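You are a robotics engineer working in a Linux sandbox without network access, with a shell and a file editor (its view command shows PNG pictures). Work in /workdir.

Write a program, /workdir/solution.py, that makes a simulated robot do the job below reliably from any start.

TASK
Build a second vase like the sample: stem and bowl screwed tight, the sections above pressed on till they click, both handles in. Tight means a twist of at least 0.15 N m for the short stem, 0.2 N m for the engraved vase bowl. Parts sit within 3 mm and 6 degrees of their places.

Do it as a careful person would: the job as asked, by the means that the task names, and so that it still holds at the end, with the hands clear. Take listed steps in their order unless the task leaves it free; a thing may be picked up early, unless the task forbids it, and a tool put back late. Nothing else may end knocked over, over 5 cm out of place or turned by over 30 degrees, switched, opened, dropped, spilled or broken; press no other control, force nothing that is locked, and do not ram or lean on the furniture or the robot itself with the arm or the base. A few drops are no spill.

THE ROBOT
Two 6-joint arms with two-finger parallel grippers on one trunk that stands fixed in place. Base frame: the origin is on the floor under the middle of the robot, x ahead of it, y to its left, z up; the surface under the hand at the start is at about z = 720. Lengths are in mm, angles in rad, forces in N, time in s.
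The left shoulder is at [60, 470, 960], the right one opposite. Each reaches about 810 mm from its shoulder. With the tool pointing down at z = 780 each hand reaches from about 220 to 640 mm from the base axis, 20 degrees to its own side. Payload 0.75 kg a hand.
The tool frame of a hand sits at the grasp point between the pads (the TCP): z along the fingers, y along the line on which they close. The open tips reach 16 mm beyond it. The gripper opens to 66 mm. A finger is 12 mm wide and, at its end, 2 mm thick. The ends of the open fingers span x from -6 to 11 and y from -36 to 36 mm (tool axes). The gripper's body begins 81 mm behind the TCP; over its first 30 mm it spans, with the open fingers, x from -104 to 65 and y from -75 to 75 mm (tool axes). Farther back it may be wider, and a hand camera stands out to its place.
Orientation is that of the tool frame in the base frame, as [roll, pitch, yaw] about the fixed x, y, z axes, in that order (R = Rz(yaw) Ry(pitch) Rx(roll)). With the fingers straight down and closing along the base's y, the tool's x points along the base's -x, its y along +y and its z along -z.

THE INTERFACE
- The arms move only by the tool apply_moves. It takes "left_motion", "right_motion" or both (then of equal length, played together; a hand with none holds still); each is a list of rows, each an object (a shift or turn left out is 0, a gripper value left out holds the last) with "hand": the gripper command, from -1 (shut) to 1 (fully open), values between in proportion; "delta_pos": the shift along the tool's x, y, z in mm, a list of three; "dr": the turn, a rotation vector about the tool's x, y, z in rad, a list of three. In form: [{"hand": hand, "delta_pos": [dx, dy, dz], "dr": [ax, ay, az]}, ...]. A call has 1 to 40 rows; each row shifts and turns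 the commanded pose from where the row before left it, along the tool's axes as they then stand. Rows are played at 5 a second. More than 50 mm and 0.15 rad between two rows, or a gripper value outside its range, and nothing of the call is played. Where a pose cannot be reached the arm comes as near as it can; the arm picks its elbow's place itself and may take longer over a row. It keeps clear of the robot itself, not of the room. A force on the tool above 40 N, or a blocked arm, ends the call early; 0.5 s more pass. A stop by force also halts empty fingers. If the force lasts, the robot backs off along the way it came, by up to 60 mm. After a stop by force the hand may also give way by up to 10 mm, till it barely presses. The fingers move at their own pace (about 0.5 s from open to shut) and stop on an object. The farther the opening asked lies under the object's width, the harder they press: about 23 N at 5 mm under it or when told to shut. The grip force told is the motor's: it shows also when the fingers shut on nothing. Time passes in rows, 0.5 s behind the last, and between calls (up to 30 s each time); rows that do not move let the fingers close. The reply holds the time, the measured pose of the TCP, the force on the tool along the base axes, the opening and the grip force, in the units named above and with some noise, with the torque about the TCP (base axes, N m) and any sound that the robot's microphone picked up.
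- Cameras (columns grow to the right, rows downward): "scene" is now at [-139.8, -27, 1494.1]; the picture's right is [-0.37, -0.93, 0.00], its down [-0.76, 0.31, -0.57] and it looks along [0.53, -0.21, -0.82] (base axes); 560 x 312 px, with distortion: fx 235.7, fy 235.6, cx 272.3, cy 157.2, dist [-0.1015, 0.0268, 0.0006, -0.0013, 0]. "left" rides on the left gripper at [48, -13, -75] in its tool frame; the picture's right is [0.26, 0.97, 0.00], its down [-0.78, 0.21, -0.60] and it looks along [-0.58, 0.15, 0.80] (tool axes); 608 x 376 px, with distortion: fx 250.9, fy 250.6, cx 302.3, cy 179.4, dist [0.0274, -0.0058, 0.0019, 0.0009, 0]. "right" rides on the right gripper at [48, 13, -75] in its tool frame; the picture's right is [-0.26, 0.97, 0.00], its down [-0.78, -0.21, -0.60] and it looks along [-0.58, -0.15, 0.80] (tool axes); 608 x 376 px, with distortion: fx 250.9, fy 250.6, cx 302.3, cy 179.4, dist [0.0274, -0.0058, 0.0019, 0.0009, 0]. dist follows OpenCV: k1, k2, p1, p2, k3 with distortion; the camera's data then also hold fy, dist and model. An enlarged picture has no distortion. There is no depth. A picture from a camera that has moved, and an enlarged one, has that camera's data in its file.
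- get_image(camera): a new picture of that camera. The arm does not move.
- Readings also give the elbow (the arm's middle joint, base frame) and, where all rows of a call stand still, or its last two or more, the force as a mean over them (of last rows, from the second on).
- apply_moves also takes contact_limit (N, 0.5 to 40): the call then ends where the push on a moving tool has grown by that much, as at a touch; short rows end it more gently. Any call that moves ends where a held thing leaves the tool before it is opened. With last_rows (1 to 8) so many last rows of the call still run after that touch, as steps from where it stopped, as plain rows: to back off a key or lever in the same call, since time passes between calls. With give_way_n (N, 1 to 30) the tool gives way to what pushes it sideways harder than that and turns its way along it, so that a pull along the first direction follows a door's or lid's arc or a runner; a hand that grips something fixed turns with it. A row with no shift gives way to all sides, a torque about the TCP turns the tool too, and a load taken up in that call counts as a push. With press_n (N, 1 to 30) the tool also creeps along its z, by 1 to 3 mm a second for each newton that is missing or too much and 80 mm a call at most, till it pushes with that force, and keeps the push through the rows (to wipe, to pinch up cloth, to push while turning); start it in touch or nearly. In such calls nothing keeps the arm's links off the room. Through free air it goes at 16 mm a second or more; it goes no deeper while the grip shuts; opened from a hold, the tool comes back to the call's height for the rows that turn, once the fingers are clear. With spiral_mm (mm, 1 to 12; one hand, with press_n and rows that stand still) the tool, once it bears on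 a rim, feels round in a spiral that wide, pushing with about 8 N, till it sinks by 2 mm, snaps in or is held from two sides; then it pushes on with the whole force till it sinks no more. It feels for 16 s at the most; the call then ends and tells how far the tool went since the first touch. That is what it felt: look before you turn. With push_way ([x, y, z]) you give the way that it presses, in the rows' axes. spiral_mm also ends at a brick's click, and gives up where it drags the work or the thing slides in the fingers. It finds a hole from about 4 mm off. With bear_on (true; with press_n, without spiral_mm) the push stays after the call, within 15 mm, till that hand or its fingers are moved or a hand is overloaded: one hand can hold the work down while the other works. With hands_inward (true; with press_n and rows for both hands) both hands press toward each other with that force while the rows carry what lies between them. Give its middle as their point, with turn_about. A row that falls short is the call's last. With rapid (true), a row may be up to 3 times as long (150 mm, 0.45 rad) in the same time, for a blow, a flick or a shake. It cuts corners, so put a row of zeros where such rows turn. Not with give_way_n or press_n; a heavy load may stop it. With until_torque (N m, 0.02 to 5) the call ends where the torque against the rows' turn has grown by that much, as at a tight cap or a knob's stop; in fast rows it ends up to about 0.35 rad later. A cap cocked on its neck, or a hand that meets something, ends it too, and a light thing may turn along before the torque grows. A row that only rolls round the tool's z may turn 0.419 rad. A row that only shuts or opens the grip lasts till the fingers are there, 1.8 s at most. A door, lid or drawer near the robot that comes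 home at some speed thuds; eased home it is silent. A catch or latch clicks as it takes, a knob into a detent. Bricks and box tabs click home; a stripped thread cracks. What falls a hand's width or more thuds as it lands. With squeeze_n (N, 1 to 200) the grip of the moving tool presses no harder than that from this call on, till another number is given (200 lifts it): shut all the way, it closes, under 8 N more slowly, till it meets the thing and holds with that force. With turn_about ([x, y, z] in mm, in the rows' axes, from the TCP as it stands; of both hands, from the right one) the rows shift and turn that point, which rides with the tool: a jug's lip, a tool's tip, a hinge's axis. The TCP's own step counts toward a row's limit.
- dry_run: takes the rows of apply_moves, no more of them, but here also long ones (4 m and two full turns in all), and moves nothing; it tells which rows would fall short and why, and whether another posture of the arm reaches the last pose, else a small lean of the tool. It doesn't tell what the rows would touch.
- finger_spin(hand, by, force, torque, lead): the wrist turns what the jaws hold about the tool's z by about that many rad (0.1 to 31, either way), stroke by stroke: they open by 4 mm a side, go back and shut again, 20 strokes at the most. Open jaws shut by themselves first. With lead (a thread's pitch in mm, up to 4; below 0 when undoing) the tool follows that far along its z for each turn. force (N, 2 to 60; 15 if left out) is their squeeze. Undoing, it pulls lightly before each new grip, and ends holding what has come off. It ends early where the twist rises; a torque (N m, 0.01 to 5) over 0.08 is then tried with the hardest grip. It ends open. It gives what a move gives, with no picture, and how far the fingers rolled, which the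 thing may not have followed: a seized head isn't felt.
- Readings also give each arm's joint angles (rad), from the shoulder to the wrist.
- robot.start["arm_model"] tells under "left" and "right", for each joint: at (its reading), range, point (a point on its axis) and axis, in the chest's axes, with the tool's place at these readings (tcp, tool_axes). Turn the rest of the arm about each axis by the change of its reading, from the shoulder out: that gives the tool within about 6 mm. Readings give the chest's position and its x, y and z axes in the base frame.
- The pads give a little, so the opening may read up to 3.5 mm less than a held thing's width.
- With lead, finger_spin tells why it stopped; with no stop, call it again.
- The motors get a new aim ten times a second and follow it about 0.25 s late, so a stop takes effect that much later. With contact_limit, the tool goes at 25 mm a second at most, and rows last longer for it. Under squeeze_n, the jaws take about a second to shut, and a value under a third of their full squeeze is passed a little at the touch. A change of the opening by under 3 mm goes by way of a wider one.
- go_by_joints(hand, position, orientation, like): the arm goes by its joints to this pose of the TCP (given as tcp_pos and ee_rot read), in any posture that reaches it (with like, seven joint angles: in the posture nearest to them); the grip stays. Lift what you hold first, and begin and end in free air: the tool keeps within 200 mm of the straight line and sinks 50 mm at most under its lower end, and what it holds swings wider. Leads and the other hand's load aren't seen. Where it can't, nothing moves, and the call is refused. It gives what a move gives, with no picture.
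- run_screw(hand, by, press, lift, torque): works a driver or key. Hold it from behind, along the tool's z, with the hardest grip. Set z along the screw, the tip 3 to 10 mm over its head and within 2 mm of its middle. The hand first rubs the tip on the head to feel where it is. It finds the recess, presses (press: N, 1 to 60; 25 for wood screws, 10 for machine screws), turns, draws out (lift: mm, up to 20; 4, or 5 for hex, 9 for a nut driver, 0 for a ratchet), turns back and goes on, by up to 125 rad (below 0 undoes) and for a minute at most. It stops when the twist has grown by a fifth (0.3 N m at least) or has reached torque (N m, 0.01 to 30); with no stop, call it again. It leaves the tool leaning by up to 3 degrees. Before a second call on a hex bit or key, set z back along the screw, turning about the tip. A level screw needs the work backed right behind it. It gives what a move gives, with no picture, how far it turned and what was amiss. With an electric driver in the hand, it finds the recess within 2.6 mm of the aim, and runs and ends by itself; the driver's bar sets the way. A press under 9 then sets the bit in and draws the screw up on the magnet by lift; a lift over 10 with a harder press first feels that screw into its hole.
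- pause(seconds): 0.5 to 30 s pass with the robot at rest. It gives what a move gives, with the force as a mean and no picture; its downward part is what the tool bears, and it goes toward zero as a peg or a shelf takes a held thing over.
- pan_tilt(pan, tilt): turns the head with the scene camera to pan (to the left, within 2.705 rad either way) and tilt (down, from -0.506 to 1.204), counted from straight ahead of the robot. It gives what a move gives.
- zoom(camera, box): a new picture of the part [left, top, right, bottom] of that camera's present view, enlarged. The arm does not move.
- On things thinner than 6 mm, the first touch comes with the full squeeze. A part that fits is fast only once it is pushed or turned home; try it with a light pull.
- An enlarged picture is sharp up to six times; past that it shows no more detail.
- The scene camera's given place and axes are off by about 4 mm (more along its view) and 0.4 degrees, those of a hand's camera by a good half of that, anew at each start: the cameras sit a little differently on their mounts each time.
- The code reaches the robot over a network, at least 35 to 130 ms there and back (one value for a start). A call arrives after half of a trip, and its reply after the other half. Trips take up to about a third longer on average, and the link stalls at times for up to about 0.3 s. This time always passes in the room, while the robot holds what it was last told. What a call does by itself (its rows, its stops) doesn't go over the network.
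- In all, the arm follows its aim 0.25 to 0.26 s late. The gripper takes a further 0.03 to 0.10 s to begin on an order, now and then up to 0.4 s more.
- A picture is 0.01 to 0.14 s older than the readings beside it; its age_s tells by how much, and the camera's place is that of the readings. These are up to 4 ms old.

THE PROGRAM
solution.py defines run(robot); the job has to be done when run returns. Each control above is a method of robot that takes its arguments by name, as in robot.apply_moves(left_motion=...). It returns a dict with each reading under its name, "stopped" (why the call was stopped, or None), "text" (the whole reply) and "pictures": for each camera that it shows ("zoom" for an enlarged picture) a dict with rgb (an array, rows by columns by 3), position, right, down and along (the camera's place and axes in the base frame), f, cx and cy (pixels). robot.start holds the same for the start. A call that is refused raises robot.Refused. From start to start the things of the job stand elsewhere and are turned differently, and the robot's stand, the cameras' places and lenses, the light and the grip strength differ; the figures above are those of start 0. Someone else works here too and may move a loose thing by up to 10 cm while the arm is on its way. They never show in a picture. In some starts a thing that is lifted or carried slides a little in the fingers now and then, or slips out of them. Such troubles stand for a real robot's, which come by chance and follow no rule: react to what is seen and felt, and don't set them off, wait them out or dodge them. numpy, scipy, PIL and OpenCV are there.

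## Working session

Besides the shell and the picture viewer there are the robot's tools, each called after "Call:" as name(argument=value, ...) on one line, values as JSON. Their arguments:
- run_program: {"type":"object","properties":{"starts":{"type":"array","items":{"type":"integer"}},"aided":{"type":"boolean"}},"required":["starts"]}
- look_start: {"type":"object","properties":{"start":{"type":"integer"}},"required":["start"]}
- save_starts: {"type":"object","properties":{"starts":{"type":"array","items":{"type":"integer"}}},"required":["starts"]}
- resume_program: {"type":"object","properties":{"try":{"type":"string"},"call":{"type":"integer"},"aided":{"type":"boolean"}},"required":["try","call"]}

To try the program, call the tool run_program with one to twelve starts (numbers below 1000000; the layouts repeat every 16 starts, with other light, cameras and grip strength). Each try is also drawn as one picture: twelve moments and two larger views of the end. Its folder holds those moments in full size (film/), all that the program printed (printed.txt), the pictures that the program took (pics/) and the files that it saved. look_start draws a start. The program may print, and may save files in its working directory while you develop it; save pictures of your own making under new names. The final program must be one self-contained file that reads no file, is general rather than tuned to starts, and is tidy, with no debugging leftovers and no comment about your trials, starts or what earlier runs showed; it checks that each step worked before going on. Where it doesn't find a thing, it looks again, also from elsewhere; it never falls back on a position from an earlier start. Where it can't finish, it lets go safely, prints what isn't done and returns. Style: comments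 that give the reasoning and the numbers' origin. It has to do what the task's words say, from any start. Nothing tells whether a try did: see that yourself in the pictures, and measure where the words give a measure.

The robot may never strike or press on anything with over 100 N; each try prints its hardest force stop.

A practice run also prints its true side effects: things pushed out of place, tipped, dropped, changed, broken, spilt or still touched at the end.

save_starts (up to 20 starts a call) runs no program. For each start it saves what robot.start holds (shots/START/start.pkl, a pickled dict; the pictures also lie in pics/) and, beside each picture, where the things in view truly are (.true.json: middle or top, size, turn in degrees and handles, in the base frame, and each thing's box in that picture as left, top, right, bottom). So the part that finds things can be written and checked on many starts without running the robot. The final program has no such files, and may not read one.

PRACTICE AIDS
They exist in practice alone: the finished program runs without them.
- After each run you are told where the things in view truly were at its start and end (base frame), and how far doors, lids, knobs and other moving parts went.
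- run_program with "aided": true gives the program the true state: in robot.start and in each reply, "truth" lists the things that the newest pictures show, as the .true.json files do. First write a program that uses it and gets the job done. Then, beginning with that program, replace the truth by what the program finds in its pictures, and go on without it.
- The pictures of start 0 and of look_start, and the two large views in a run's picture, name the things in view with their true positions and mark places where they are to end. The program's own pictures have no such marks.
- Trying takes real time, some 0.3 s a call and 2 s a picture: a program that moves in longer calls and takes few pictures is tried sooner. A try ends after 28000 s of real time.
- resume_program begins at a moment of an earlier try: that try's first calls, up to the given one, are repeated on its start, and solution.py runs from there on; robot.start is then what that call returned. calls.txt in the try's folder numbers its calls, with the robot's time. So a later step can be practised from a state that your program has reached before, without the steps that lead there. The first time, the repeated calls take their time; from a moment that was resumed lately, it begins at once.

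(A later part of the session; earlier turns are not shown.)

```bash
cd /workdir; ls; ls src dev; wc -l src/*; cat dev/build.sh; cat src/a_geom.py src/b_shapes.py
```

```text
__pycache__
dev
pics
runs
shots
solution.py
src
start0
dev:
_all.py
an1.py
an2.py
arm0.py
base.py
build.sh
cell0.py
cell1.py
cell2.py
ckpt.py
dcell.py
f_cell_old.py
fitprof.py
h0.py
job0.py
kin.py
layouts.py
lib.py
mont.py
off.py
pfit.py
profiles.py
rect.py
show.py
show2.py
showlog.py
src_old
surv.py
t1.py
t10.py
t11.py
t12.py
t13.py
t14.py
t15.py
t16.py
t17.py
t18.py
t19.py
t2.py
t20.py
t21.py
t3.py
t4.py
t5.py
t6.py
t7.py
t8.py
t9.py
x1.py
x10.py
x11.py
x12.py
x2.py
x3.py
x4.py
x5.py
x6.py
x7.py
x8.py
x9.py

src:
a_geom.py
b_shapes.py
c_parts.py
d_vision.py
e_arm.py
f_cell.py
g_plan.py
   85 src/a_geom.py
  197 src/b_shapes.py
   81 src/c_parts.py
  359 src/d_vision.py
  413 src/e_arm.py
  255 src/f_cell.py
  170 src/g_plan.py
 1560 total
#!/bin/bash
# build.sh [extra files]: concatenates the sources and the given files into solution.py
cd /workdir; cat src/[a-z]_*.py "$@" > solution.py; python3 -m py_compile solution.py && wc -l solution.py
import collections
import contextlib
import itertools
import math

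import cv2
import numpy as np
from scipy.interpolate import CubicSpline
from scipy.linalg import block_diag
from scipy.spatial import ConvexHull
from scipy.spatial.transform import Rotation

TABLE = 720.0
UP = np.array([0.0, 0.0, 1.0])
DOWN = np.diag([-1.0, 1.0, -1.0])       # tool axes with the fingers straight down


# ---------------------------------------------------------------- geometry

def vec(*values):
    return np.array(values, float)


def norm(v):
    return float(np.linalg.norm(v))


def unit(v):
    return v / np.maximum(np.linalg.norm(v, axis=-1, keepdims=True), 1e-9)


def rot(v):
    return cv2.Rodrigues(np.array(v, float))[0]


def rotvec(R):
    return Rotation.from_matrix(R).as_rotvec()


def wrap(angle, period=2 * math.pi):
    return (angle + period / 2) % period - period / 2


def frame(p=(0, 0, 0), R=np.eye(3)):
    T = np.eye(4)
    T[:3, :3], T[:3, 3] = R, p
    return T


def inverse(T):
    return frame(-T[:3, :3].T @ T[:3, 3], T[:3, :3].T)


def apply(T, P):
    return np.asarray(P, float) @ T[:3, :3].T + T[:3, 3]


def shifted(T, by):
    return frame(by) @ T


def twist(x, centre):
    """The motion that shifts `centre` by x[:3] and turns about it by x[3:]."""
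    R = rot(x[3:])
    return frame(centre + x[:3] - R @ centre, R)


def difference(A, B):
    """Shift and turn (base axes) that take pose B to pose A."""
    return np.concatenate([A[..., :3, 3] - B[..., :3, 3], rotvec(A[..., :3, :3] @ np.swapaxes(B[..., :3, :3], -1, -2))], -1)


def swing(a, b):
    """The shortest turn from direction a to direction b, as a rotation vector."""
    axis = np.cross(unit(a), unit(b))
    return unit(axis) * math.atan2(norm(axis), unit(a) @ unit(b))


def heading(v):
    return np.arctan2(v[..., 1], v[..., 0])


def facing(P, towards, lean=0.0, turn=0.0):
    """A tool pose whose fingers lean from straight down toward a heading; its camera is behind them."""
    return frame(P, rot(UP * towards) @ rot([0, -lean, 0]) @ DOWN @ rot([0, 0, turn]))


# ---------------------------------------------------------------- shapes
# A solid gives its contour as seen from a point (points, tangents, outward
# normals, and whether each lies on the outline or on an inner crease) and
# tells which points lie inside it.

def merged(pieces):
    return tuple(np.concatenate(column) for column in zip(*pieces))


class Lathe:
    """A turned solid. The profile (radius, height) runs out along the bottom, up and in again."""
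    CELL = 0.2

    def __init__(self, profile, faint=None):
        self.profile = np.array(profile, float)
        self.faint = faint      # above this height the profile is only a rough bound
        self.run = np.roll(self.profile, -1, axis=0) - self.profile
        self.normal = unit(self.run[:, ::-1] * [1, -1])
        self.sharp = np.sum(self.normal * np.roll(self.normal, 1, axis=0), axis=1) < 0.8
        low, high = self.profile[:, 1].min(), self.profile[:, 1].max()
        radius = self.profile[:, 0].max()
        self.centre, self.bound = vec(0, 0, (low + high) / 2), math.hypot(radius, (high - low) / 2)
        self.low = low
        self.mask = np.zeros((int((high - low) / self.CELL) + 1, int(radius / self.CELL) + 1), np.uint8)
        cv2.fillPoly(self.mask, [np.int32(((self.profile - [0, low]) / self.CELL - 0.5) * 16)], 1, shift=4)

    def inside(self, P):
        row = np.floor((P[..., 2] - self.low) / self.CELL).astype(int)
        col = (np.hypot(P[..., 0], P[..., 1]) / self.CELL).astype(int)
        ok = (row >= 0) & (row < self.mask.shape[0]) & (col < self.mask.shape[1])
        return ok & (self.mask[np.where(ok, row, 0), np.where(ok, col, 0)] > 0)

    def contour(self, eye, spacing):
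        (r, z), (nr, nz) = self.profile.T, self.normal.T
        far, towards = max(math.hypot(eye[0], eye[1]), 1e-6), heading(eye)
        offset = nz * (eye[2] - z) - nr * r
        # Each profile corner is a circle: it shows where just one of its two
        # faces is turned to the eye, or where both are and it is a sharp crease.
        counts = np.maximum((2 * math.pi * r / spacing).astype(int), 1)
        i = np.repeat(np.arange(len(r)), counts)
        phi = 2 * math.pi * ((np.arange(len(i)) - np.repeat(np.cumsum(counts) - counts, counts) + 0.5) / counts[i])
        front, front_before = (nr[j] * far * np.cos(phi) + offset[j] > 0 for j in (i, i - 1))
        keep = ((front != front_before) | (front & self.sharp[i])) & (r[i] > 1)
        i, phi, outline = i[keep], phi[keep] + towards, (front != front_before)[keep]
        out = np.c_[np.cos(phi), np.sin(phi), np.zeros(len(phi))]
        mean = unit(self.normal[i] + self.normal[i - 1])
        circles = (out * r[i, None] + UP * z[i, None], np.cross(UP, out), out * mean[:, :1] + UP * mean[:, 1:], outline)
        # Each profile segment is a cone with two straight outline edges.
        length = np.linalg.norm(self.run, axis=1)
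        s = np.arange(spacing / 2, length.sum(), spacing)
        i = np.searchsorted(np.cumsum(length), s)
        at = self.profile[i] + self.run[i] * (1 - (np.cumsum(length)[i] - s) / length[i])[:, None]
        keep = (np.abs(offset[i]) < np.abs(nr[i]) * far) & (at[:, 0] > 1)
        i, at = np.tile(i[keep], 2), np.tile(at[keep], (2, 1))
        phi = towards + np.arccos(-offset[i] / (nr[i] * far)) * np.repeat([1, -1], len(i) // 2)
        out = np.c_[np.cos(phi), np.sin(phi), np.zeros(len(phi))]
        lines = (out * at[:, :1] + UP * at[:, 1:], unit(out * self.run[i, :1] + UP * self.run[i, 1:]),
                 out * nr[i, None] + UP * nz[i, None], np.ones(len(i), bool))
        points = merged([circles, lines])
        return points if self.faint is None else tuple(a[points[0][:, 2] < self.faint] for a in points)


class Hull:
    """The convex solid round some corners."""

    def __init__(self, corners, drawn=True, above=-1e3):
        self.corners, self.above = np.array(corners, float), above      # only edges above that z are drawn
        hull = ConvexHull(self.corners)
        self.planes = np.unique(hull.equations.round(5), axis=0)
        self.edges = [(*self.corners[np.delete(hull.simplices[a], k)], hull.equations[a, :3], hull.equations[b, :3])
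                      for a in range(len(hull.simplices)) for k, b in enumerate(hull.neighbors[a])
                      if drawn and a < b and hull.equations[a, :3] @ hull.equations[b, :3] < 0.99]
        self.centre = (self.corners.min(0) + self.corners.max(0)) / 2
        self.bound = np.linalg.norm(self.corners - self.centre, axis=1).max()

    def inside(self, P):
        return (P @ self.planes[:, :3].T + self.planes[:, 3] < 0).all(-1)

    def contour(self, eye, spacing):
        pieces = [(np.zeros((0, 3)),) * 3 + (np.zeros(0, bool),)]
        for a, b, n, m in self.edges:
            facing = int(n @ (eye - a) > 0) + int(m @ (eye - a) > 0)
            if facing:
                count = max(int(norm(b - a) / spacing), 1)
                ones = np.ones((count, 1))
                pieces.append((a + (b - a) * ((np.arange(count) + 0.5) / count)[:, None], ones * unit(b - a),
                               ones * unit(n + m), np.full(count, facing == 1)))
        points = merged(pieces)
        return tuple(a[points[0][:, 2] > self.above] for a in points)


def box(x, y, z, drawn=True):
    return Hull([(a, b, c) for a in x for b in y for c in z], drawn)


class Tube:
    """A round bar bent through some points of the x-z plane."""

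    def __init__(self, points, radius, step=1.0):
        points = np.reshape(points, (-1, 2))
        run = np.r_[0, np.cumsum(np.linalg.norm(np.diff(points, axis=0), axis=1))]
        path = CubicSpline(run, points, bc_type='natural')(np.arange(0, run[-1], step))
        self.path, self.radius, self.step = np.insert(path, 1, 0, axis=1), radius, step
        self.along = unit(np.gradient(self.path, axis=0))
        self.centre = (self.path.min(0) + self.path.max(0)) / 2
        self.bound = np.linalg.norm(self.path - self.centre, axis=1).max() + radius

    def inside(self, P):
        result = np.abs(P[..., 1]) < self.radius
        result[result] = np.linalg.norm(P[result][:, None] - self.path[2:-2], axis=-1).min(1, initial=99) < self.radius
        return result

    def contour(self, eye, spacing):
        every = max(int(round(spacing / self.step)), 1)
        path, along = self.path[1:-1:every], self.along[1:-1:every]
        side = np.cross(along, unit(eye - path))
        keep = np.linalg.norm(side, axis=1) > 0.4
        path, along, side = path[keep], along[keep], unit(side[keep])
        return merged([(path + sign * self.radius * side, along, sign * side, np.ones(len(path), bool))
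                       for sign in (1, -1)])


class Wire:
    """A closed level line through points that lie close together: an outer rim, or a crease on a top face."""

    def __init__(self, points, along, rim):
        self.points, self.along, self.rim = points, unit(along), rim
        self.step = norm(points[1] - points[0])
        self.centre, self.bound = points.mean(0), 0.0

    def contour(self, eye, spacing):
        every = max(int(round(spacing / self.step)), 1)
        along = self.along[::every]
        out = unit(np.cross(along, UP)) if self.rim else np.broadcast_to(UP, along.shape)
        return self.points[::every], along, out, np.full(len(along), self.rim)


def square(x, half, z):
    corners = vec(x, 0, z) + half * vec((1, 1, 0), (-1, 1, 0), (-1, -1, 0), (1, -1, 0), (1, 1, 0))
    points = np.concatenate([np.linspace(a, b, 25)[2:-2] for a, b in zip(corners, corners[1:])])
    return Wire(points, np.repeat(np.diff(corners, axis=0), 21, axis=0), False)


class Shape:
    """Solids of one colour. Its frame has z up from the middle of its bottom face.

    pillars: upright cylinders (x, y, radius, top) that cover it, for keeping clear.
    seat: the height of the face on which the next section comes to rest.
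    fold: how many turns about its axis look alike (0: all).
    """

    def __init__(self, colour, solids, pillars=(), seat=0.0, fold=1):
        self.colour, self.solids, self.seat, self.fold = colour, solids, seat, fold
        self.pillars = np.reshape(np.array(pillars, float), (-1, 4))
        self.radius = (np.hypot(*self.pillars[:, :2].T) + self.pillars[:, 2]).max(initial=0)
        self.height = self.pillars[:, 3].max(initial=0)
        self.middle = np.mean([solid.centre for solid in solids], axis=0)
        self.bound = max(norm(solid.centre - self.middle) + solid.bound for solid in solids)
        counts = (self.pillars[:, 3] / self.pillars[:, 2] / 2).astype(int) + 1      # of balls (centre, radius) to a pillar
        self.balls = np.array([(x, y, top * (k + 0.5) / count, math.hypot(radius, top / count / 2))
                               for (x, y, radius, top), count in zip(self.pillars, counts) for k in range(count)])


class Body:
    """A shape at a pose. Bodies with the same mover are fitted as one rigid piece; undrawn ones only hide others."""

    def __init__(self, shape, pose, mover=None, drawn=True):
        self.shape, self.pose, self.mover, self.drawn = shape, pose, mover, drawn


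class Thing:
    """Shapes that move as one: a list of (shape, its pose in the thing's frame), and the thing's pose."""

    def __init__(self, pieces, pose):
        self.pieces, self.pose = list(pieces), pose

    @property
    def shape(self):
        return self.pieces[0][0]

    @property
    def place(self):
        return self.pose[:3, 3]

    @property
    def middle(self):
        return apply(self.pose @ self.pieces[0][1], [0, 0, self.shape.height / 2])

    def bodies(self, mover=None, drawn=True):
        return [Body(shape, self.pose @ place, mover, drawn) for shape, place in self.pieces]

    def posts(self):
        """Upright cylinders (x, y, radius, z of the top) that cover it."""
        return [(*apply(body.pose, [x, y, 0])[:2], radius, body.pose[2, 3] + top)
                for body in self.bodies() for x, y, radius, top in body.shape.pillars]
```

```bash
cd /workdir; cat src/c_parts.py; cat src/d_vision.py
```

```text
# ---------------------------------------------------------------- the kit
# Profiles (radius, height in mm) were fitted to enlarged pictures of each part, to about 0.15 mm.
# The seat heights add up to the sample's 288 mm.

def turned(colour, seat, *profile, more=(), pillars=(), fold=0, faint=None):
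    profile = np.reshape(profile, (-1, 2))
    return Shape(colour, [Lathe(profile, faint), *more], [(0, 0, *profile.max(0)), *pillars], seat, fold)


def fluted_rim():
    angle = np.linspace(0, 2 * math.pi, 240, endpoint=False)
    radius = 26.6 + 2.2 * np.cos(8 * angle)
    points = np.c_[radius * np.cos(angle), radius * np.sin(angle), np.full(240, 44.4)]
    return Wire(points, np.roll(points, -1, axis=0) - np.roll(points, 1, axis=0), True)


LUG = vec(31, 0, 28)        # the mouth of a handle's socket on the shoulder
LUGS = [solid for x in (LUG[0], -LUG[0]) for solid in (box((x - 7, x + 7), (-6.6, 6.6), (12, 28)), square(x, 3.45, 28))]

SHAPES = {
    'foot': turned('brass', 22.0, 0, 0, 32.9, 0, 33.1, 4, 26.7, 8.4, 20.3, 13, 16.6, 16.2, 14.3, 18.6, 13, 22.05,
                   3.67, 22.05, 3.67, 42.3, 3.1, 43.1, 0, 43.1),
    'bead': turned('black', 10.0, 4.44, 0, 15.3, 0, 17.7, 1.55, 18.5, 5, 17.7, 8.45, 15.3, 10, 4.44, 10),
    'stem': turned('brass', 30.0, 4.9, 0, 11.9, 0, 11.9, 3, 9.4, 6, 10.15, 7.35, 13.55, 11.15, 14.3, 14.9, 13.5, 18.9,
                   10.15, 22.6, 9.4, 24, 11.9, 26.9, 11.9, 29.95, 4.74, 29.95, 4.74, 38.6, 3.9, 39.9, 0, 39.9, 0, 12, 4, 12),
    'bowl': turned('brass', 50.0, 5.3, 0, 12.95, 0, 12.85, 6.1, 14.1, 9.85, 17.3, 15.4, 21.4, 21.3, 25.1, 28.7, 27.85, 37.1,
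                   28.9, 42.3, 28.9, 50.1, 26.45, 50.1, 26.45, 55, 25.3, 56.1, 24.6, 56.1, 24.45, 50.7, 25, 45, 22.5, 29,
                   14.3, 20, 13, 14, 0, 14, 0, 10, 5, 10),
    'band': turned('copper', 16.0, 27.25, 0, 29.25, 0, 29.95, 1.6, 29.8, 3.8, 29.8, 12.3, 29.95, 14.2, 29.3, 16.05,
                   25.55, 16.05, 25.55, 21, 24.35, 22.05, 23.7, 22.05, 23.7, 15.1, 27.25, 12),
    'shoulder': turned('brass', 43.0, 26.5, 0, 29.15, 0, 29.15, 9, 28.6, 13.35, 25.45, 22.1, 20.7, 30.2, 15.75, 37.4, 14.05, 41.6,
                       13.6, 43.2, 10.55, 43.2, 10.55, 49, 9.6, 50.2, 8.75, 50.2, 8.7, 42.4, 12.8, 35.8, 23, 22, 26.5, 8,
                       more=LUGS, pillars=[(x, 0, 9.6, 28) for x in (LUG[0], -LUG[0])], fold=2),
    'collar': turned('copper', 14.0, 11.3, 0, 13.9, 0, 15.6, 2.1, 15.95, 3.5, 16, 10.3, 15.35, 11.7, 13.05, 14.05,
                     9.5, 14.05, 9.5, 20, 8.55, 21.05, 7.7, 21.05, 7.7, 13.2, 11.3, 11.9),
    'neck': turned('black', 36.0, 10.3, 0, 12.9, 0, 12.35, 11.7, 11.45, 18, 10.9, 25.9, 10.9, 35.9, 8.2, 35.9, 8.2, 41.5,
                   7.1, 42.85, 6.35, 42.85, 6.35, 34.8, 7.7, 31.6, 10.3, 7),
    'knop': turned('brass', 22.0, 8.95, 0, 11.35, 0, 13.95, 3.35, 15.6, 8.9, 15.75, 12.2, 14.95, 16.1, 13.45, 19.5, 10.55, 22,
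                   7.1, 22, 7.1, 27.6, 6.15, 28.9, 5.3, 28.9, 5.3, 21, 11, 16, 8.95, 7),
    'mouth': turned('brass', 45.0, 7.4, 0, 10.25, 0, 10.25, 11.1, 11.35, 19.1, 13.3, 26.9, 15.7, 32.55, 19.5, 38.5, 23, 44,
                    22, 44, 14.5, 33, 8.5, 18.2, 7.3, 7.1, more=[fluted_rim()], pillars=[(0, 0, 28.8, 45)], fold=8, faint=34),
}
ORDER = list(SHAPES)
SEATS = dict(zip(ORDER, np.cumsum([0] + [shape.seat for shape in SHAPES.values()])))    # each section's bottom on the vase

# A handle's frame is at the bottom of its square peg, with x toward its bow.
PEG = 12.0
HANDLE = Shape('brass', [Tube([0, 18.8, 2, 26, 9.1, 33.5, 16.5, 41.3, 18.4, 50.9, 18.8, 63.1, 12.5, 72.9, 5.2, 77.8, -3.4, 75.9,
                               -6.1, 69.2, -3.7, 63.9, 1.4, 62.1], 3.95),
                         box((-5.05, 5.05), (-5.05, 5.05), (PEG, 18.7)), box((-3, 3), (-3, 3), (0, PEG))],
               [(-2, 0, 9, 82), (7, 0, 9, 82), (15, 0, 9, 78)])
SOCKETS = [frame(R=rot(UP * turn)) @ frame(LUG - UP * PEG) for turn in (0, math.pi)]     # in the shoulder's frame
BLOCK = Shape('wood', [box((-50, 50), (-25, 25), (0, 24))], [(x, y, 18, 24) for x in (-37, -12, 12, 37) for y in (-12, 12)],
              fold=2)
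# Of the sample's sign only the sloping label is modelled.
SIGN = Shape('white', [Hull([(x, y, z + dz) for x, z in ((-15, 4), (12, 24)) for y in (-35, 35) for dz in (0, 0.3)])],
             [(0, y, 23, 27) for y in (-24, 0, 24)])
# The robot's own base plate, as far as it hides and overhangs the table (from dry runs and pictures).
PLATE_EDGE, PLATE_TOP = 186.0, 835.0
PLATE = Shape('black', [box((-200, PLATE_EDGE), (-600, 600), (600, PLATE_TOP), drawn=False)])

# What is to be found on the table, as lists of pieces.
KIT = {'sample': [(SHAPES[name], frame(UP * SEATS[name])) for name in ORDER]
       + [(HANDLE, frame(UP * SEATS['shoulder']) @ socket) for socket in SOCKETS],
       'block': [(BLOCK, np.eye(4))] + [(HANDLE, frame([x, 0, 24 - PEG], rot(-UP * math.pi / 2))) for x in (-28, 28)],
       'sign': [(SIGN, np.eye(4))],
       **{name: [(shape, np.eye(4))] for name, shape in SHAPES.items()}}


def fingers(gap):
    """Both fingers in the tool frame, as fitted to pictures: a wedge at the tip, and a rough bound behind it."""
    tip = [(x, y, 16) for x in (-1.2, 8.7) for y in (-0.1, 1.5)]
    middle = [(x, y, -30) for x in (-18.2, 17.7) for y in (4.65, 22.2)]
    root = [(x, y, z) for x, z in ((-22, -62), (30, -55), (28, -40)) for y in (6, 28)]
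    solids = []
    for side in (1, -1):
        place = lambda corners: (np.array(corners) + [0, gap / 2, 0]) * [1, side, 1]
        solids += [Hull(place(tip + middle), above=-22), Hull(place(middle + root), drawn=False)]
    return Shape('black', solids)


# ---------------------------------------------------------------- pictures

def likeness(rgb, colour, grey):
    """How much white-balanced colours look like a material, from 0 to 1. `grey` is the table's brightness."""
    r, g, b = rgb[..., 0], rgb[..., 1], rgb[..., 2]
    light = (r + g + b) / 3
    yellow, red = (g - b) / (light + 12), (r - g) / (light + 12)
    if colour == 'brass':
        return np.clip((yellow - 0.06) / 0.14, 0, 1) * np.clip((0.42 - red) / 0.2, 0, 1)
    if colour == 'copper':
        return np.clip((red - 0.15) / 0.2, 0, 1)
    if colour == 'wood':
        return np.clip((red - 0.06) / 0.1, 0, 1) * np.clip((0.6 - red) / 0.15, 0, 1)
    level = (light / grey - 1.05) / 0.2 if colour == 'white' else (0.62 - light / grey) / 0.3
    return np.clip(level, 0, 1) * np.clip((0.25 - np.maximum(yellow, red)) / 0.12, 0, 1)


class View:
    """A picture and its camera. The pose has x to the right, y down and z along the view."""

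    def __init__(self, picture, pose=None, table=(128, 128, 128)):
        axes = np.transpose([picture['right'], picture['down'], picture['along']])
        self.pose = frame(picture['position'], Rotation.from_matrix(axes).as_matrix()) if pose is None else pose
        self.focal = vec(picture['f'], picture.get('fy', picture['f']))
        self.middle = vec(picture['cx'], picture['cy'])
        self.dist = picture.get('dist')
        self.grey = float(np.mean(table))       # the grey table, as this camera shows it, sets the white balance
        self.rgb = np.float32(picture['rgb']) * np.float32(self.grey / np.array(table))
        self.size = vec(*self.rgb.shape[1::-1])
        self.fingers = []                       # of the camera's own hand, as bodies in the camera's frame
        self.cache = {}

    @property
    def screens(self):
        """The parts of the robot that hide things in this picture."""
        return [Body(PLATE, np.eye(4))] + [Body(body.shape, self.pose @ body.pose) for body in self.fingers]

    @property
    def eye(self):
        return self.pose[:3, 3]

    def depth(self, P):
        return (np.asarray(P) - self.eye) @ self.pose[:3, 2]

    def project(self, P):
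        local = (np.asarray(P) - self.eye) @ self.pose[:3, :3]
        xy = local[..., :2] / np.maximum(local[..., 2:], 1.0)
        if self.dist is not None:
            k1, k2, p1, p2, k3 = self.dist
            x, y = xy[..., 0], xy[..., 1]
            r2 = np.minimum(x * x + y * y, 2.5)
            gain = 1 + r2 * (k1 + r2 * (k2 + r2 * k3))
            xy = np.stack([x * gain + 2 * p1 * x * y + p2 * (r2 + 2 * x * x),
                           y * gain + p1 * (r2 + 2 * y * y) + 2 * p2 * x * y], -1)
        return xy * self.focal + self.middle

    def ground(self, uv, z):
        """The point at height z that a pixel shows."""
        xy = (uv - self.middle) / self.focal
        if self.dist is not None:
            xy = cv2.undistortPoints(xy.reshape(1, 1, 2), np.eye(3), np.array(self.dist, float)).ravel()
        ray = self.pose[:3, :3] @ vec(*xy, 1)
        return self.eye + ray * (z - self.eye[2]) / min(ray[2], -0.05)

    def shows(self, P, border=0.0):
        uv = self.project(P)
        return (self.depth(P) > 15) & (uv > border).all(-1) & (uv < self.size - 1 - border).all(-1)

    def scale(self, P):
        """Pixels per millimetre at P."""
        return self.focal[0] / max(float(self.depth(P)), 20.0)

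    def blurred(self, sigma):
        sigma = round(1.25 ** round(math.log(sigma, 1.25)), 2)
        if sigma not in self.cache:
            self.cache[sigma] = cv2.GaussianBlur(self.rgb, (0, 0), sigma)
        return self.cache[sigma]

    def like(self, colour, shrink=1):
        if (colour, shrink) not in self.cache:
            small = cv2.resize(self.rgb, None, fx=1 / shrink, fy=1 / shrink, interpolation=cv2.INTER_AREA)
            self.cache[colour, shrink] = cv2.GaussianBlur(likeness(small, colour, self.grey), (0, 0), 0.8)
        return self.cache[colour, shrink]


def sample(image, uv):
    uv = np.float32(uv)
    return cv2.remap(image, uv[..., 0], uv[..., 1], cv2.INTER_LINEAR, borderMode=cv2.BORDER_REPLICATE)


def spread(shift, turn):
    """The covariance of independent shifts (mm) and turns (rad)."""
    return np.diag(np.maximum(np.r_[np.broadcast_to(shift, 3), np.broadcast_to(turn, 3)], 1e-5) ** 2.0)


class Mover:
    """Six unknowns of a fit: a shift of `centre` and a turn about it, with their spreads beforehand."""

    def __init__(self, centre, shift, turn):
        self.centre, self.cov = np.array(centre, float), spread(shift, turn)
        self.weight, self.x, self.motion = np.linalg.inv(self.cov), np.zeros(6), np.eye(4)

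    def advance(self, step):
        self.x = np.r_[self.x[:3] + step[:3], rotvec(rot(step[3:]) @ rot(self.x[3:]))]
        self.motion = twist(self.x, self.centre)


def moved(pose, mover):
    return pose if mover is None else mover.motion @ pose


def hidden(P, eye, bodies):
    """Which of the points P some body hides from the eye."""
    result = np.zeros(len(P), bool)
    if len(P) == 0 or len(bodies) == 0:
        return result
    poses = np.array([moved(body.pose, body.mover) for body in bodies])
    centres = np.einsum('nij,nj->ni', poses[:, :3, :3], [body.shape.middle for body in bodies]) + poses[:, :3, 3] - eye
    rays = unit(P - eye)
    reach = np.array([body.shape.bound for body in bodies])
    crossed = (np.sum(centres ** 2, axis=1) - (rays @ centres.T) ** 2 < reach ** 2).any(0)
    for k in np.flatnonzero(crossed):
        back = inverse(poses[k])
        start, end = apply(back, P), apply(back, eye)
        ray, length = unit(end - start), np.linalg.norm(end - start, axis=1)
        for solid in bodies[k].shape.solids:
            along = np.sum((solid.centre - start) * ray, axis=1)
            half = solid.bound ** 2 - np.sum((solid.centre - start) ** 2, axis=1) + along ** 2
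            near, far = np.maximum(along - np.sqrt(np.abs(half)), 0.3), np.minimum(along + np.sqrt(np.abs(half)), length)
            i = np.flatnonzero((half > 0) & (far > near) & ~result)
            if len(i):
                t = near[i, None] + (far - near)[i, None] * np.linspace(0, 1, 40) ** 1.3
                result[i] = solid.inside(start[i, None] + ray[i, None] * t[..., None]).any(1)
    return result


class Outline:
    """The visible contour points of a body in a view, with their normals in the picture."""

    def __init__(self, view, body, scene, pixels=6.0, screened=True):
        pose, scene = moved(body.pose, body.mover), scene + view.screens * screened
        self.scale = view.scale(pose[:3, 3])
        self.spacing = max(pixels / self.scale, 1.0)
        eye = apply(inverse(pose), view.eye)
        P, along, out, rim = merged([s.contour(eye, self.spacing) for s in body.shape.solids])
        P, along, out = apply(pose, P), along @ pose[:3, :3].T, out @ pose[:3, :3].T
        keep = view.shows(P, 3) & (np.linalg.norm(np.cross(along, unit(view.eye - P)), axis=1) > 0.2)
        keep[keep] = ~hidden(P[keep] + 0.45 * out[keep], view.eye, scene)
        self.P, along, out, self.rim = P[keep], along[keep], out[keep], rim[keep]
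        self.uv = view.project(self.P)
        self.tangent = unit(view.project(self.P + 0.1 * along) - self.uv)
        normal = self.tangent[:, ::-1] * [1, -1]
        flip = np.sum(normal * (view.project(self.P + 0.1 * out) - self.uv), axis=1) < 0
        self.normal = np.where(flip[:, None], -normal, normal)
        # Where the outline runs across something of the same colour, the colour tells nothing.
        free = np.flatnonzero(self.rim)
        beyond = self.P[free] + out[free] + 150 * unit(self.P[free] + out[free] - view.eye)
        self.rim[free] = ~hidden(beyond, view.eye, [b for b in scene if b.shape.colour == body.shape.colour])
        self.colour = body.shape.colour

    def edges(self, view, reach):
        """For each point the offsets (pixels along the normal) and weights of the best edges within reach."""
        step = max(reach / 14, 0.5)
        wide = max(step, 0.8)
        lag = int(round(wide / step))
        offsets = np.arange(-17 - lag, 18 + lag) * step
        line = self.uv[:, None] + self.normal[:, None] * offsets[:, None]
        rgb = np.mean([sample(view.blurred(0.7 * wide), line + self.tangent[:, None] * t) for t in (-2, 0, 2)], axis=0)
        change = rgb[:, 2 * lag:] - rgb[:, :-2 * lag]
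        light = change.mean(-1)
        strength = np.sqrt(light ** 2 + 2 * np.sum((change - light[..., None]) ** 2, -1))
        offsets, rgb = offsets[lag:-lag], rgb[:, lag:-lag]
        a, b, c = strength[:, 2:-4], strength[:, 3:-3], strength[:, 4:-2]
        place = offsets[3:-3] + step * np.clip(0.5 * (a - c) / np.minimum(a - 2 * b + c, -1e-6), -0.5, 0.5)
        contrast = (b / (rgb[:, 3:-3].mean(-1) + 25)) ** 2
        weight = np.where((b >= a) & (b > c), contrast / (contrast + 0.08 ** 2), 0)
        like = likeness(rgb, self.colour, view.grey)
        inner, outer = like[:, :-6], like[:, 6:]
        weight *= np.where(self.rim[:, None], 0.15 + 0.25 * inner + 0.6 * np.clip(inner - outer, 0, 1), 0.4)
        best = np.argsort(-weight, axis=1)[:, :5]
        return np.take_along_axis(place, best, 1), np.take_along_axis(weight, best, 1)

    def slopes(self, view, mover):
        """How far each point moves along its normal, in pixels, per unknown of the mover."""
        gradient = np.stack([np.sum((view.project(self.P + d) - self.uv) * self.normal, 1) for d in 0.1 * np.eye(3)], 1) / 0.1
        return np.c_[gradient, np.cross(self.P - mover.centre - mover.x[:3], gradient)]


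def fit(views, bodies, reaches):
    """Moves the movers of bodies and cameras till the bodies' contours lie on the pictures' edges.

    views: (view, mover or None). reaches: how far (mm) edges are sought in each round.
    Returns for each body its number of contour points, and how many of them found an edge.
    """
    movers = list(dict.fromkeys(m for m in [b.mover for b in bodies] + [m for _, m in views] if m is not None))
    slot = {m: slice(6 * i, 6 * i + 6) for i, m in enumerate(movers)}
    prior = block_diag(*[m.weight for m in movers])
    poses, counts = [view.pose for view, _ in views], np.zeros((len(bodies), 2))
    for reach in reaches:
        terms = []
        for view, camera in views:
            for k, body in enumerate(bodies):
                outline = Outline(view, body, bodies) if body.drawn else None
                if outline is None or len(outline.P) == 0:
                    continue
                pixels = max(reach * outline.scale, 2.5)
                J = np.zeros((len(outline.P), len(prior)))
                for mover, sign in ((body.mover, 1), (camera, -1)):
                    if mover is not None:
                        J[:, slot[mover]] += sign * outline.slopes(view, mover)
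                ones = np.ones(len(J))
                # The shapes are good to about 0.12 mm; points closer than 3 mm err together.
                terms.append((J, *outline.edges(view, pixels), ones * pixels,
                              ones * math.hypot(0.35, 0.12 * outline.scale), ones * min(outline.spacing / 3, 1), ones * k))
        if not terms:
            return 0 * counts
        J, place, weight, pixels, noise, share, owner = merged(terms)
        before, step = np.concatenate([m.x for m in movers]), np.zeros(len(prior))
        for narrowing in (0.6, 0.45, 0.35, 0.25, 0.2, 0.15, 0.15):
            sigma = np.maximum(pixels * narrowing, 1.3 * noise)
            pull = weight * np.exp(-0.5 * ((place - (J @ step)[:, None]) / sigma[:, None]) ** 2)
            total = pull.sum(1)
            trust = share * total / (total + 0.1) / np.maximum(0.5 * sigma, noise) ** 2
            aim = (pull * place).sum(1) / np.maximum(total, 1e-9)
            normal = J.T @ (J * trust[:, None]) + prior
            step = np.linalg.solve(normal, J.T @ (trust * aim) - prior @ before)
        cov = np.linalg.inv(normal)
        for m in movers:
            m.advance(step[slot[m]])
            m.cov = cov[slot[m], slot[m]]
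        for (view, camera), pose in zip(views, poses):
            view.pose = moved(pose, camera)
        found = (weight * (np.abs(place - (J @ step)[:, None]) < 2 * noise[:, None] + 0.3)).max(1) > 0.12
        counts = np.c_[np.bincount(owner.astype(int), minlength=len(bodies)), np.bincount(owner.astype(int), found, len(bodies))]
    return counts


def share(counts):
    """The part of some bodies' contour points that found an edge; 0 if hardly any are in view."""
    points, found = np.reshape(counts, (-1, 2)).sum(0)
    return found / max(points, 25)


def best_shift(view, bodies, scene, reach):
    """The shift in the picture, up to `reach` pixels, that best puts the bodies' colours inside their outlines.

    Returns the shift and a score, which is near 1 where the colour ends all along the outline.
    """
    shrink = int(reach / 20) + 1
    steps = np.arange(-int(reach / shrink), int(reach / shrink) + 1)
    shifts = np.stack(np.meshgrid(steps, steps), -1).reshape(-1, 2)
    score, count = np.zeros(len(shifts)), 0
    for body in bodies:
        outline = Outline(view, body, scene, 3 * shrink)
        uv, normal = (outline.uv[outline.rim] + 0.5) / shrink - 0.5, outline.normal[outline.rim]
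        if len(uv):
            inner, outer = (sample(view.like(outline.colour, shrink), shifts[:, None] + uv + side * normal) for side in (-1.6, 1.6))
            score += np.sum(np.maximum(inner - outer, -0.2) + 0.15 * inner, axis=1)
            count += len(uv)
    score = score / max(count, 12) - 0.05 * np.sum(shifts ** 2, axis=1) * (shrink / max(reach, 1)) ** 2
    return shifts[score.argmax()] * shrink, score.max()


# ---------------------------------------------------------------- finding things on the table

def slide_onto(view, thing, others, reach):
    """Slides a thing over the table, by up to `reach` mm, to where the view shows its colours. Returns the score."""
    bodies, P = thing.bodies(), thing.middle
    shift, score = best_shift(view, bodies, bodies + others, reach * view.scale(P))
    thing.pose = shifted(thing.pose, view.ground(view.project(P) + shift, P[2]) - P)
    return score


def exposure(view, thing, others):
    """The length of a thing's contour that a view shows, and what part that is of the length with nothing in the way."""
    bodies = thing.bodies()
    P = np.concatenate([Outline(view, body, bodies, max(4 * view.scale(thing.middle), 1), False).P for body in bodies])
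    count = np.sum(~hidden(P, view.eye, others + view.screens))
    return 4 * count, count / max(len(P), 1)


def best_view(views, thing, others):
    return max(views, key=lambda view: view.scale(thing.middle) * exposure(view, thing, others)[0] ** 3)


def pin_down(view, thing, others):
    """Fits a thing that stands on the table to a view. Returns how well it matches there, from 0 to about 1."""
    mover = Mover(thing.middle, (4, 4, 1), (0.004, 0.004, 0.15))
    counts = fit([(view, None)], thing.bodies(mover) + others, (4, 2.5, 1.5, 1))
    thing.pose = mover.motion @ thing.pose
    bodies = thing.bodies()
    return share(counts) * best_shift(view, bodies, bodies + others, 0)[1] * min(exposure(view, thing, others)[1] / 0.7, 1)


def enough(thing):
    """Right parts match by 0.5 to 0.9 and wrong ones by less; in a stack fewer edges show."""
    return 0.48 if len(thing.pieces) == 1 else 0.3


def spots(view, colour):
    """The pixels round which a view shows most of a colour."""
    mass = cv2.GaussianBlur(view.like(colour, 2), (0, 0), 3)
    peaks = (mass == cv2.dilate(mass, np.ones((13, 13)))) & (mass > 0.25)
    return cv2.connectedComponentsWithStats(np.uint8(peaks))[3][1:] * 2 + 0.5


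def turns(fold, radius):
    """Turns about the vertical that move a point at that radius by 16 mm at most: a fit finds the rest."""
    count = int(2 * math.pi / fold * radius / 16) + 1 if fold else 1
    return [rot(UP * 2 * math.pi / max(fold, 1) * k / count) for k in range(count)]


def candidates(views, pieces, others, allowed):
    """Places where the views may show a thing, as (match, thing), each fitted in the view that shows it best."""
    trunk, handles = ([piece for piece in pieces if (piece[0] is HANDLE) == which] for which in (False, True))
    # One piece's colour leads the search: copper if there is any, since little else has it.
    shape, place = next((piece for piece in trunk if piece[0].colour == 'copper'), trunk[0])
    seen = [(view, view.ground(uv, TABLE + place[2, 3] + shape.height / 2), norm(uv / view.size - 0.5))
            for view in views for uv in spots(view, shape.colour)]
    rough, tried, chosen = [], [], []
    for view, P, _ in sorted(seen, key=lambda spot: spot[2]):
        if allowed(P) and all(norm(P - Q) > 0.5 * shape.radius for Q in tried) \
                and not hidden(P[None] + UP * shape.height / 2, view.eye, others + view.screens)[0]:
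            tried.append(P)
            for R in turns(shape.fold, shape.radius):
                thing = Thing(trunk, frame([*P[:2], TABLE], R))
                rough.append((slide_onto(view, thing, others, shape.radius + 8), thing))
    for score, thing in sorted(rough, key=lambda pair: -pair[0]):
        if score > 0.25 and len(chosen) < 4 and all(norm(thing.place - other.place) > 8 for other in chosen):
            chosen.append(Thing(pieces, thing.pose))
    for thing in chosen:
        view = best_view(views, thing, others)
        if handles:     # they settle the turn that the rest leaves open
            options = [Thing(handles, thing.pose @ frame(R=R)) for R in (turns(1, 4) if shape.fold else turns(2, 70))]
            thing.pose = max(options, key=lambda o: best_shift(view, o.bodies(), others, 6 * view.scale(o.middle))[1]).pose
        yield pin_down(view, thing, others), thing


def overlap(a, b):
    """Whether two things would stand in each other."""
    first, second = (np.array(thing.posts()) for thing in (a, b))
    apart = np.linalg.norm(first[:, None, :2] - second[:, :2], axis=-1)
    return (apart < 0.7 * (first[:, None, 2] + second[:, 2])).any()


def search(views, wanted, known, allowed):
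    """Finds the wanted things (name: pieces) in the views, beside the known ones. The best matches are given out first."""
    found = {}
    # The big things come first, so that their brass is not taken for loose parts.
    for names in [[name] for name in wanted if len(wanted[name]) > 1] + [[name for name in wanted if len(wanted[name]) == 1]]:
        others = [body for thing in [*known, *found.values()] for body in thing.bodies(drawn=False)]
        matches = [(*match, name) for name in names for match in candidates(views, wanted[name], others, allowed)]
        for match, thing, name in sorted(matches, key=lambda entry: -entry[0]):
            if match > enough(thing) and name not in found \
                    and not any(overlap(thing, other) for other in [*known, *found.values()]):
                found[name] = thing
    return found
```

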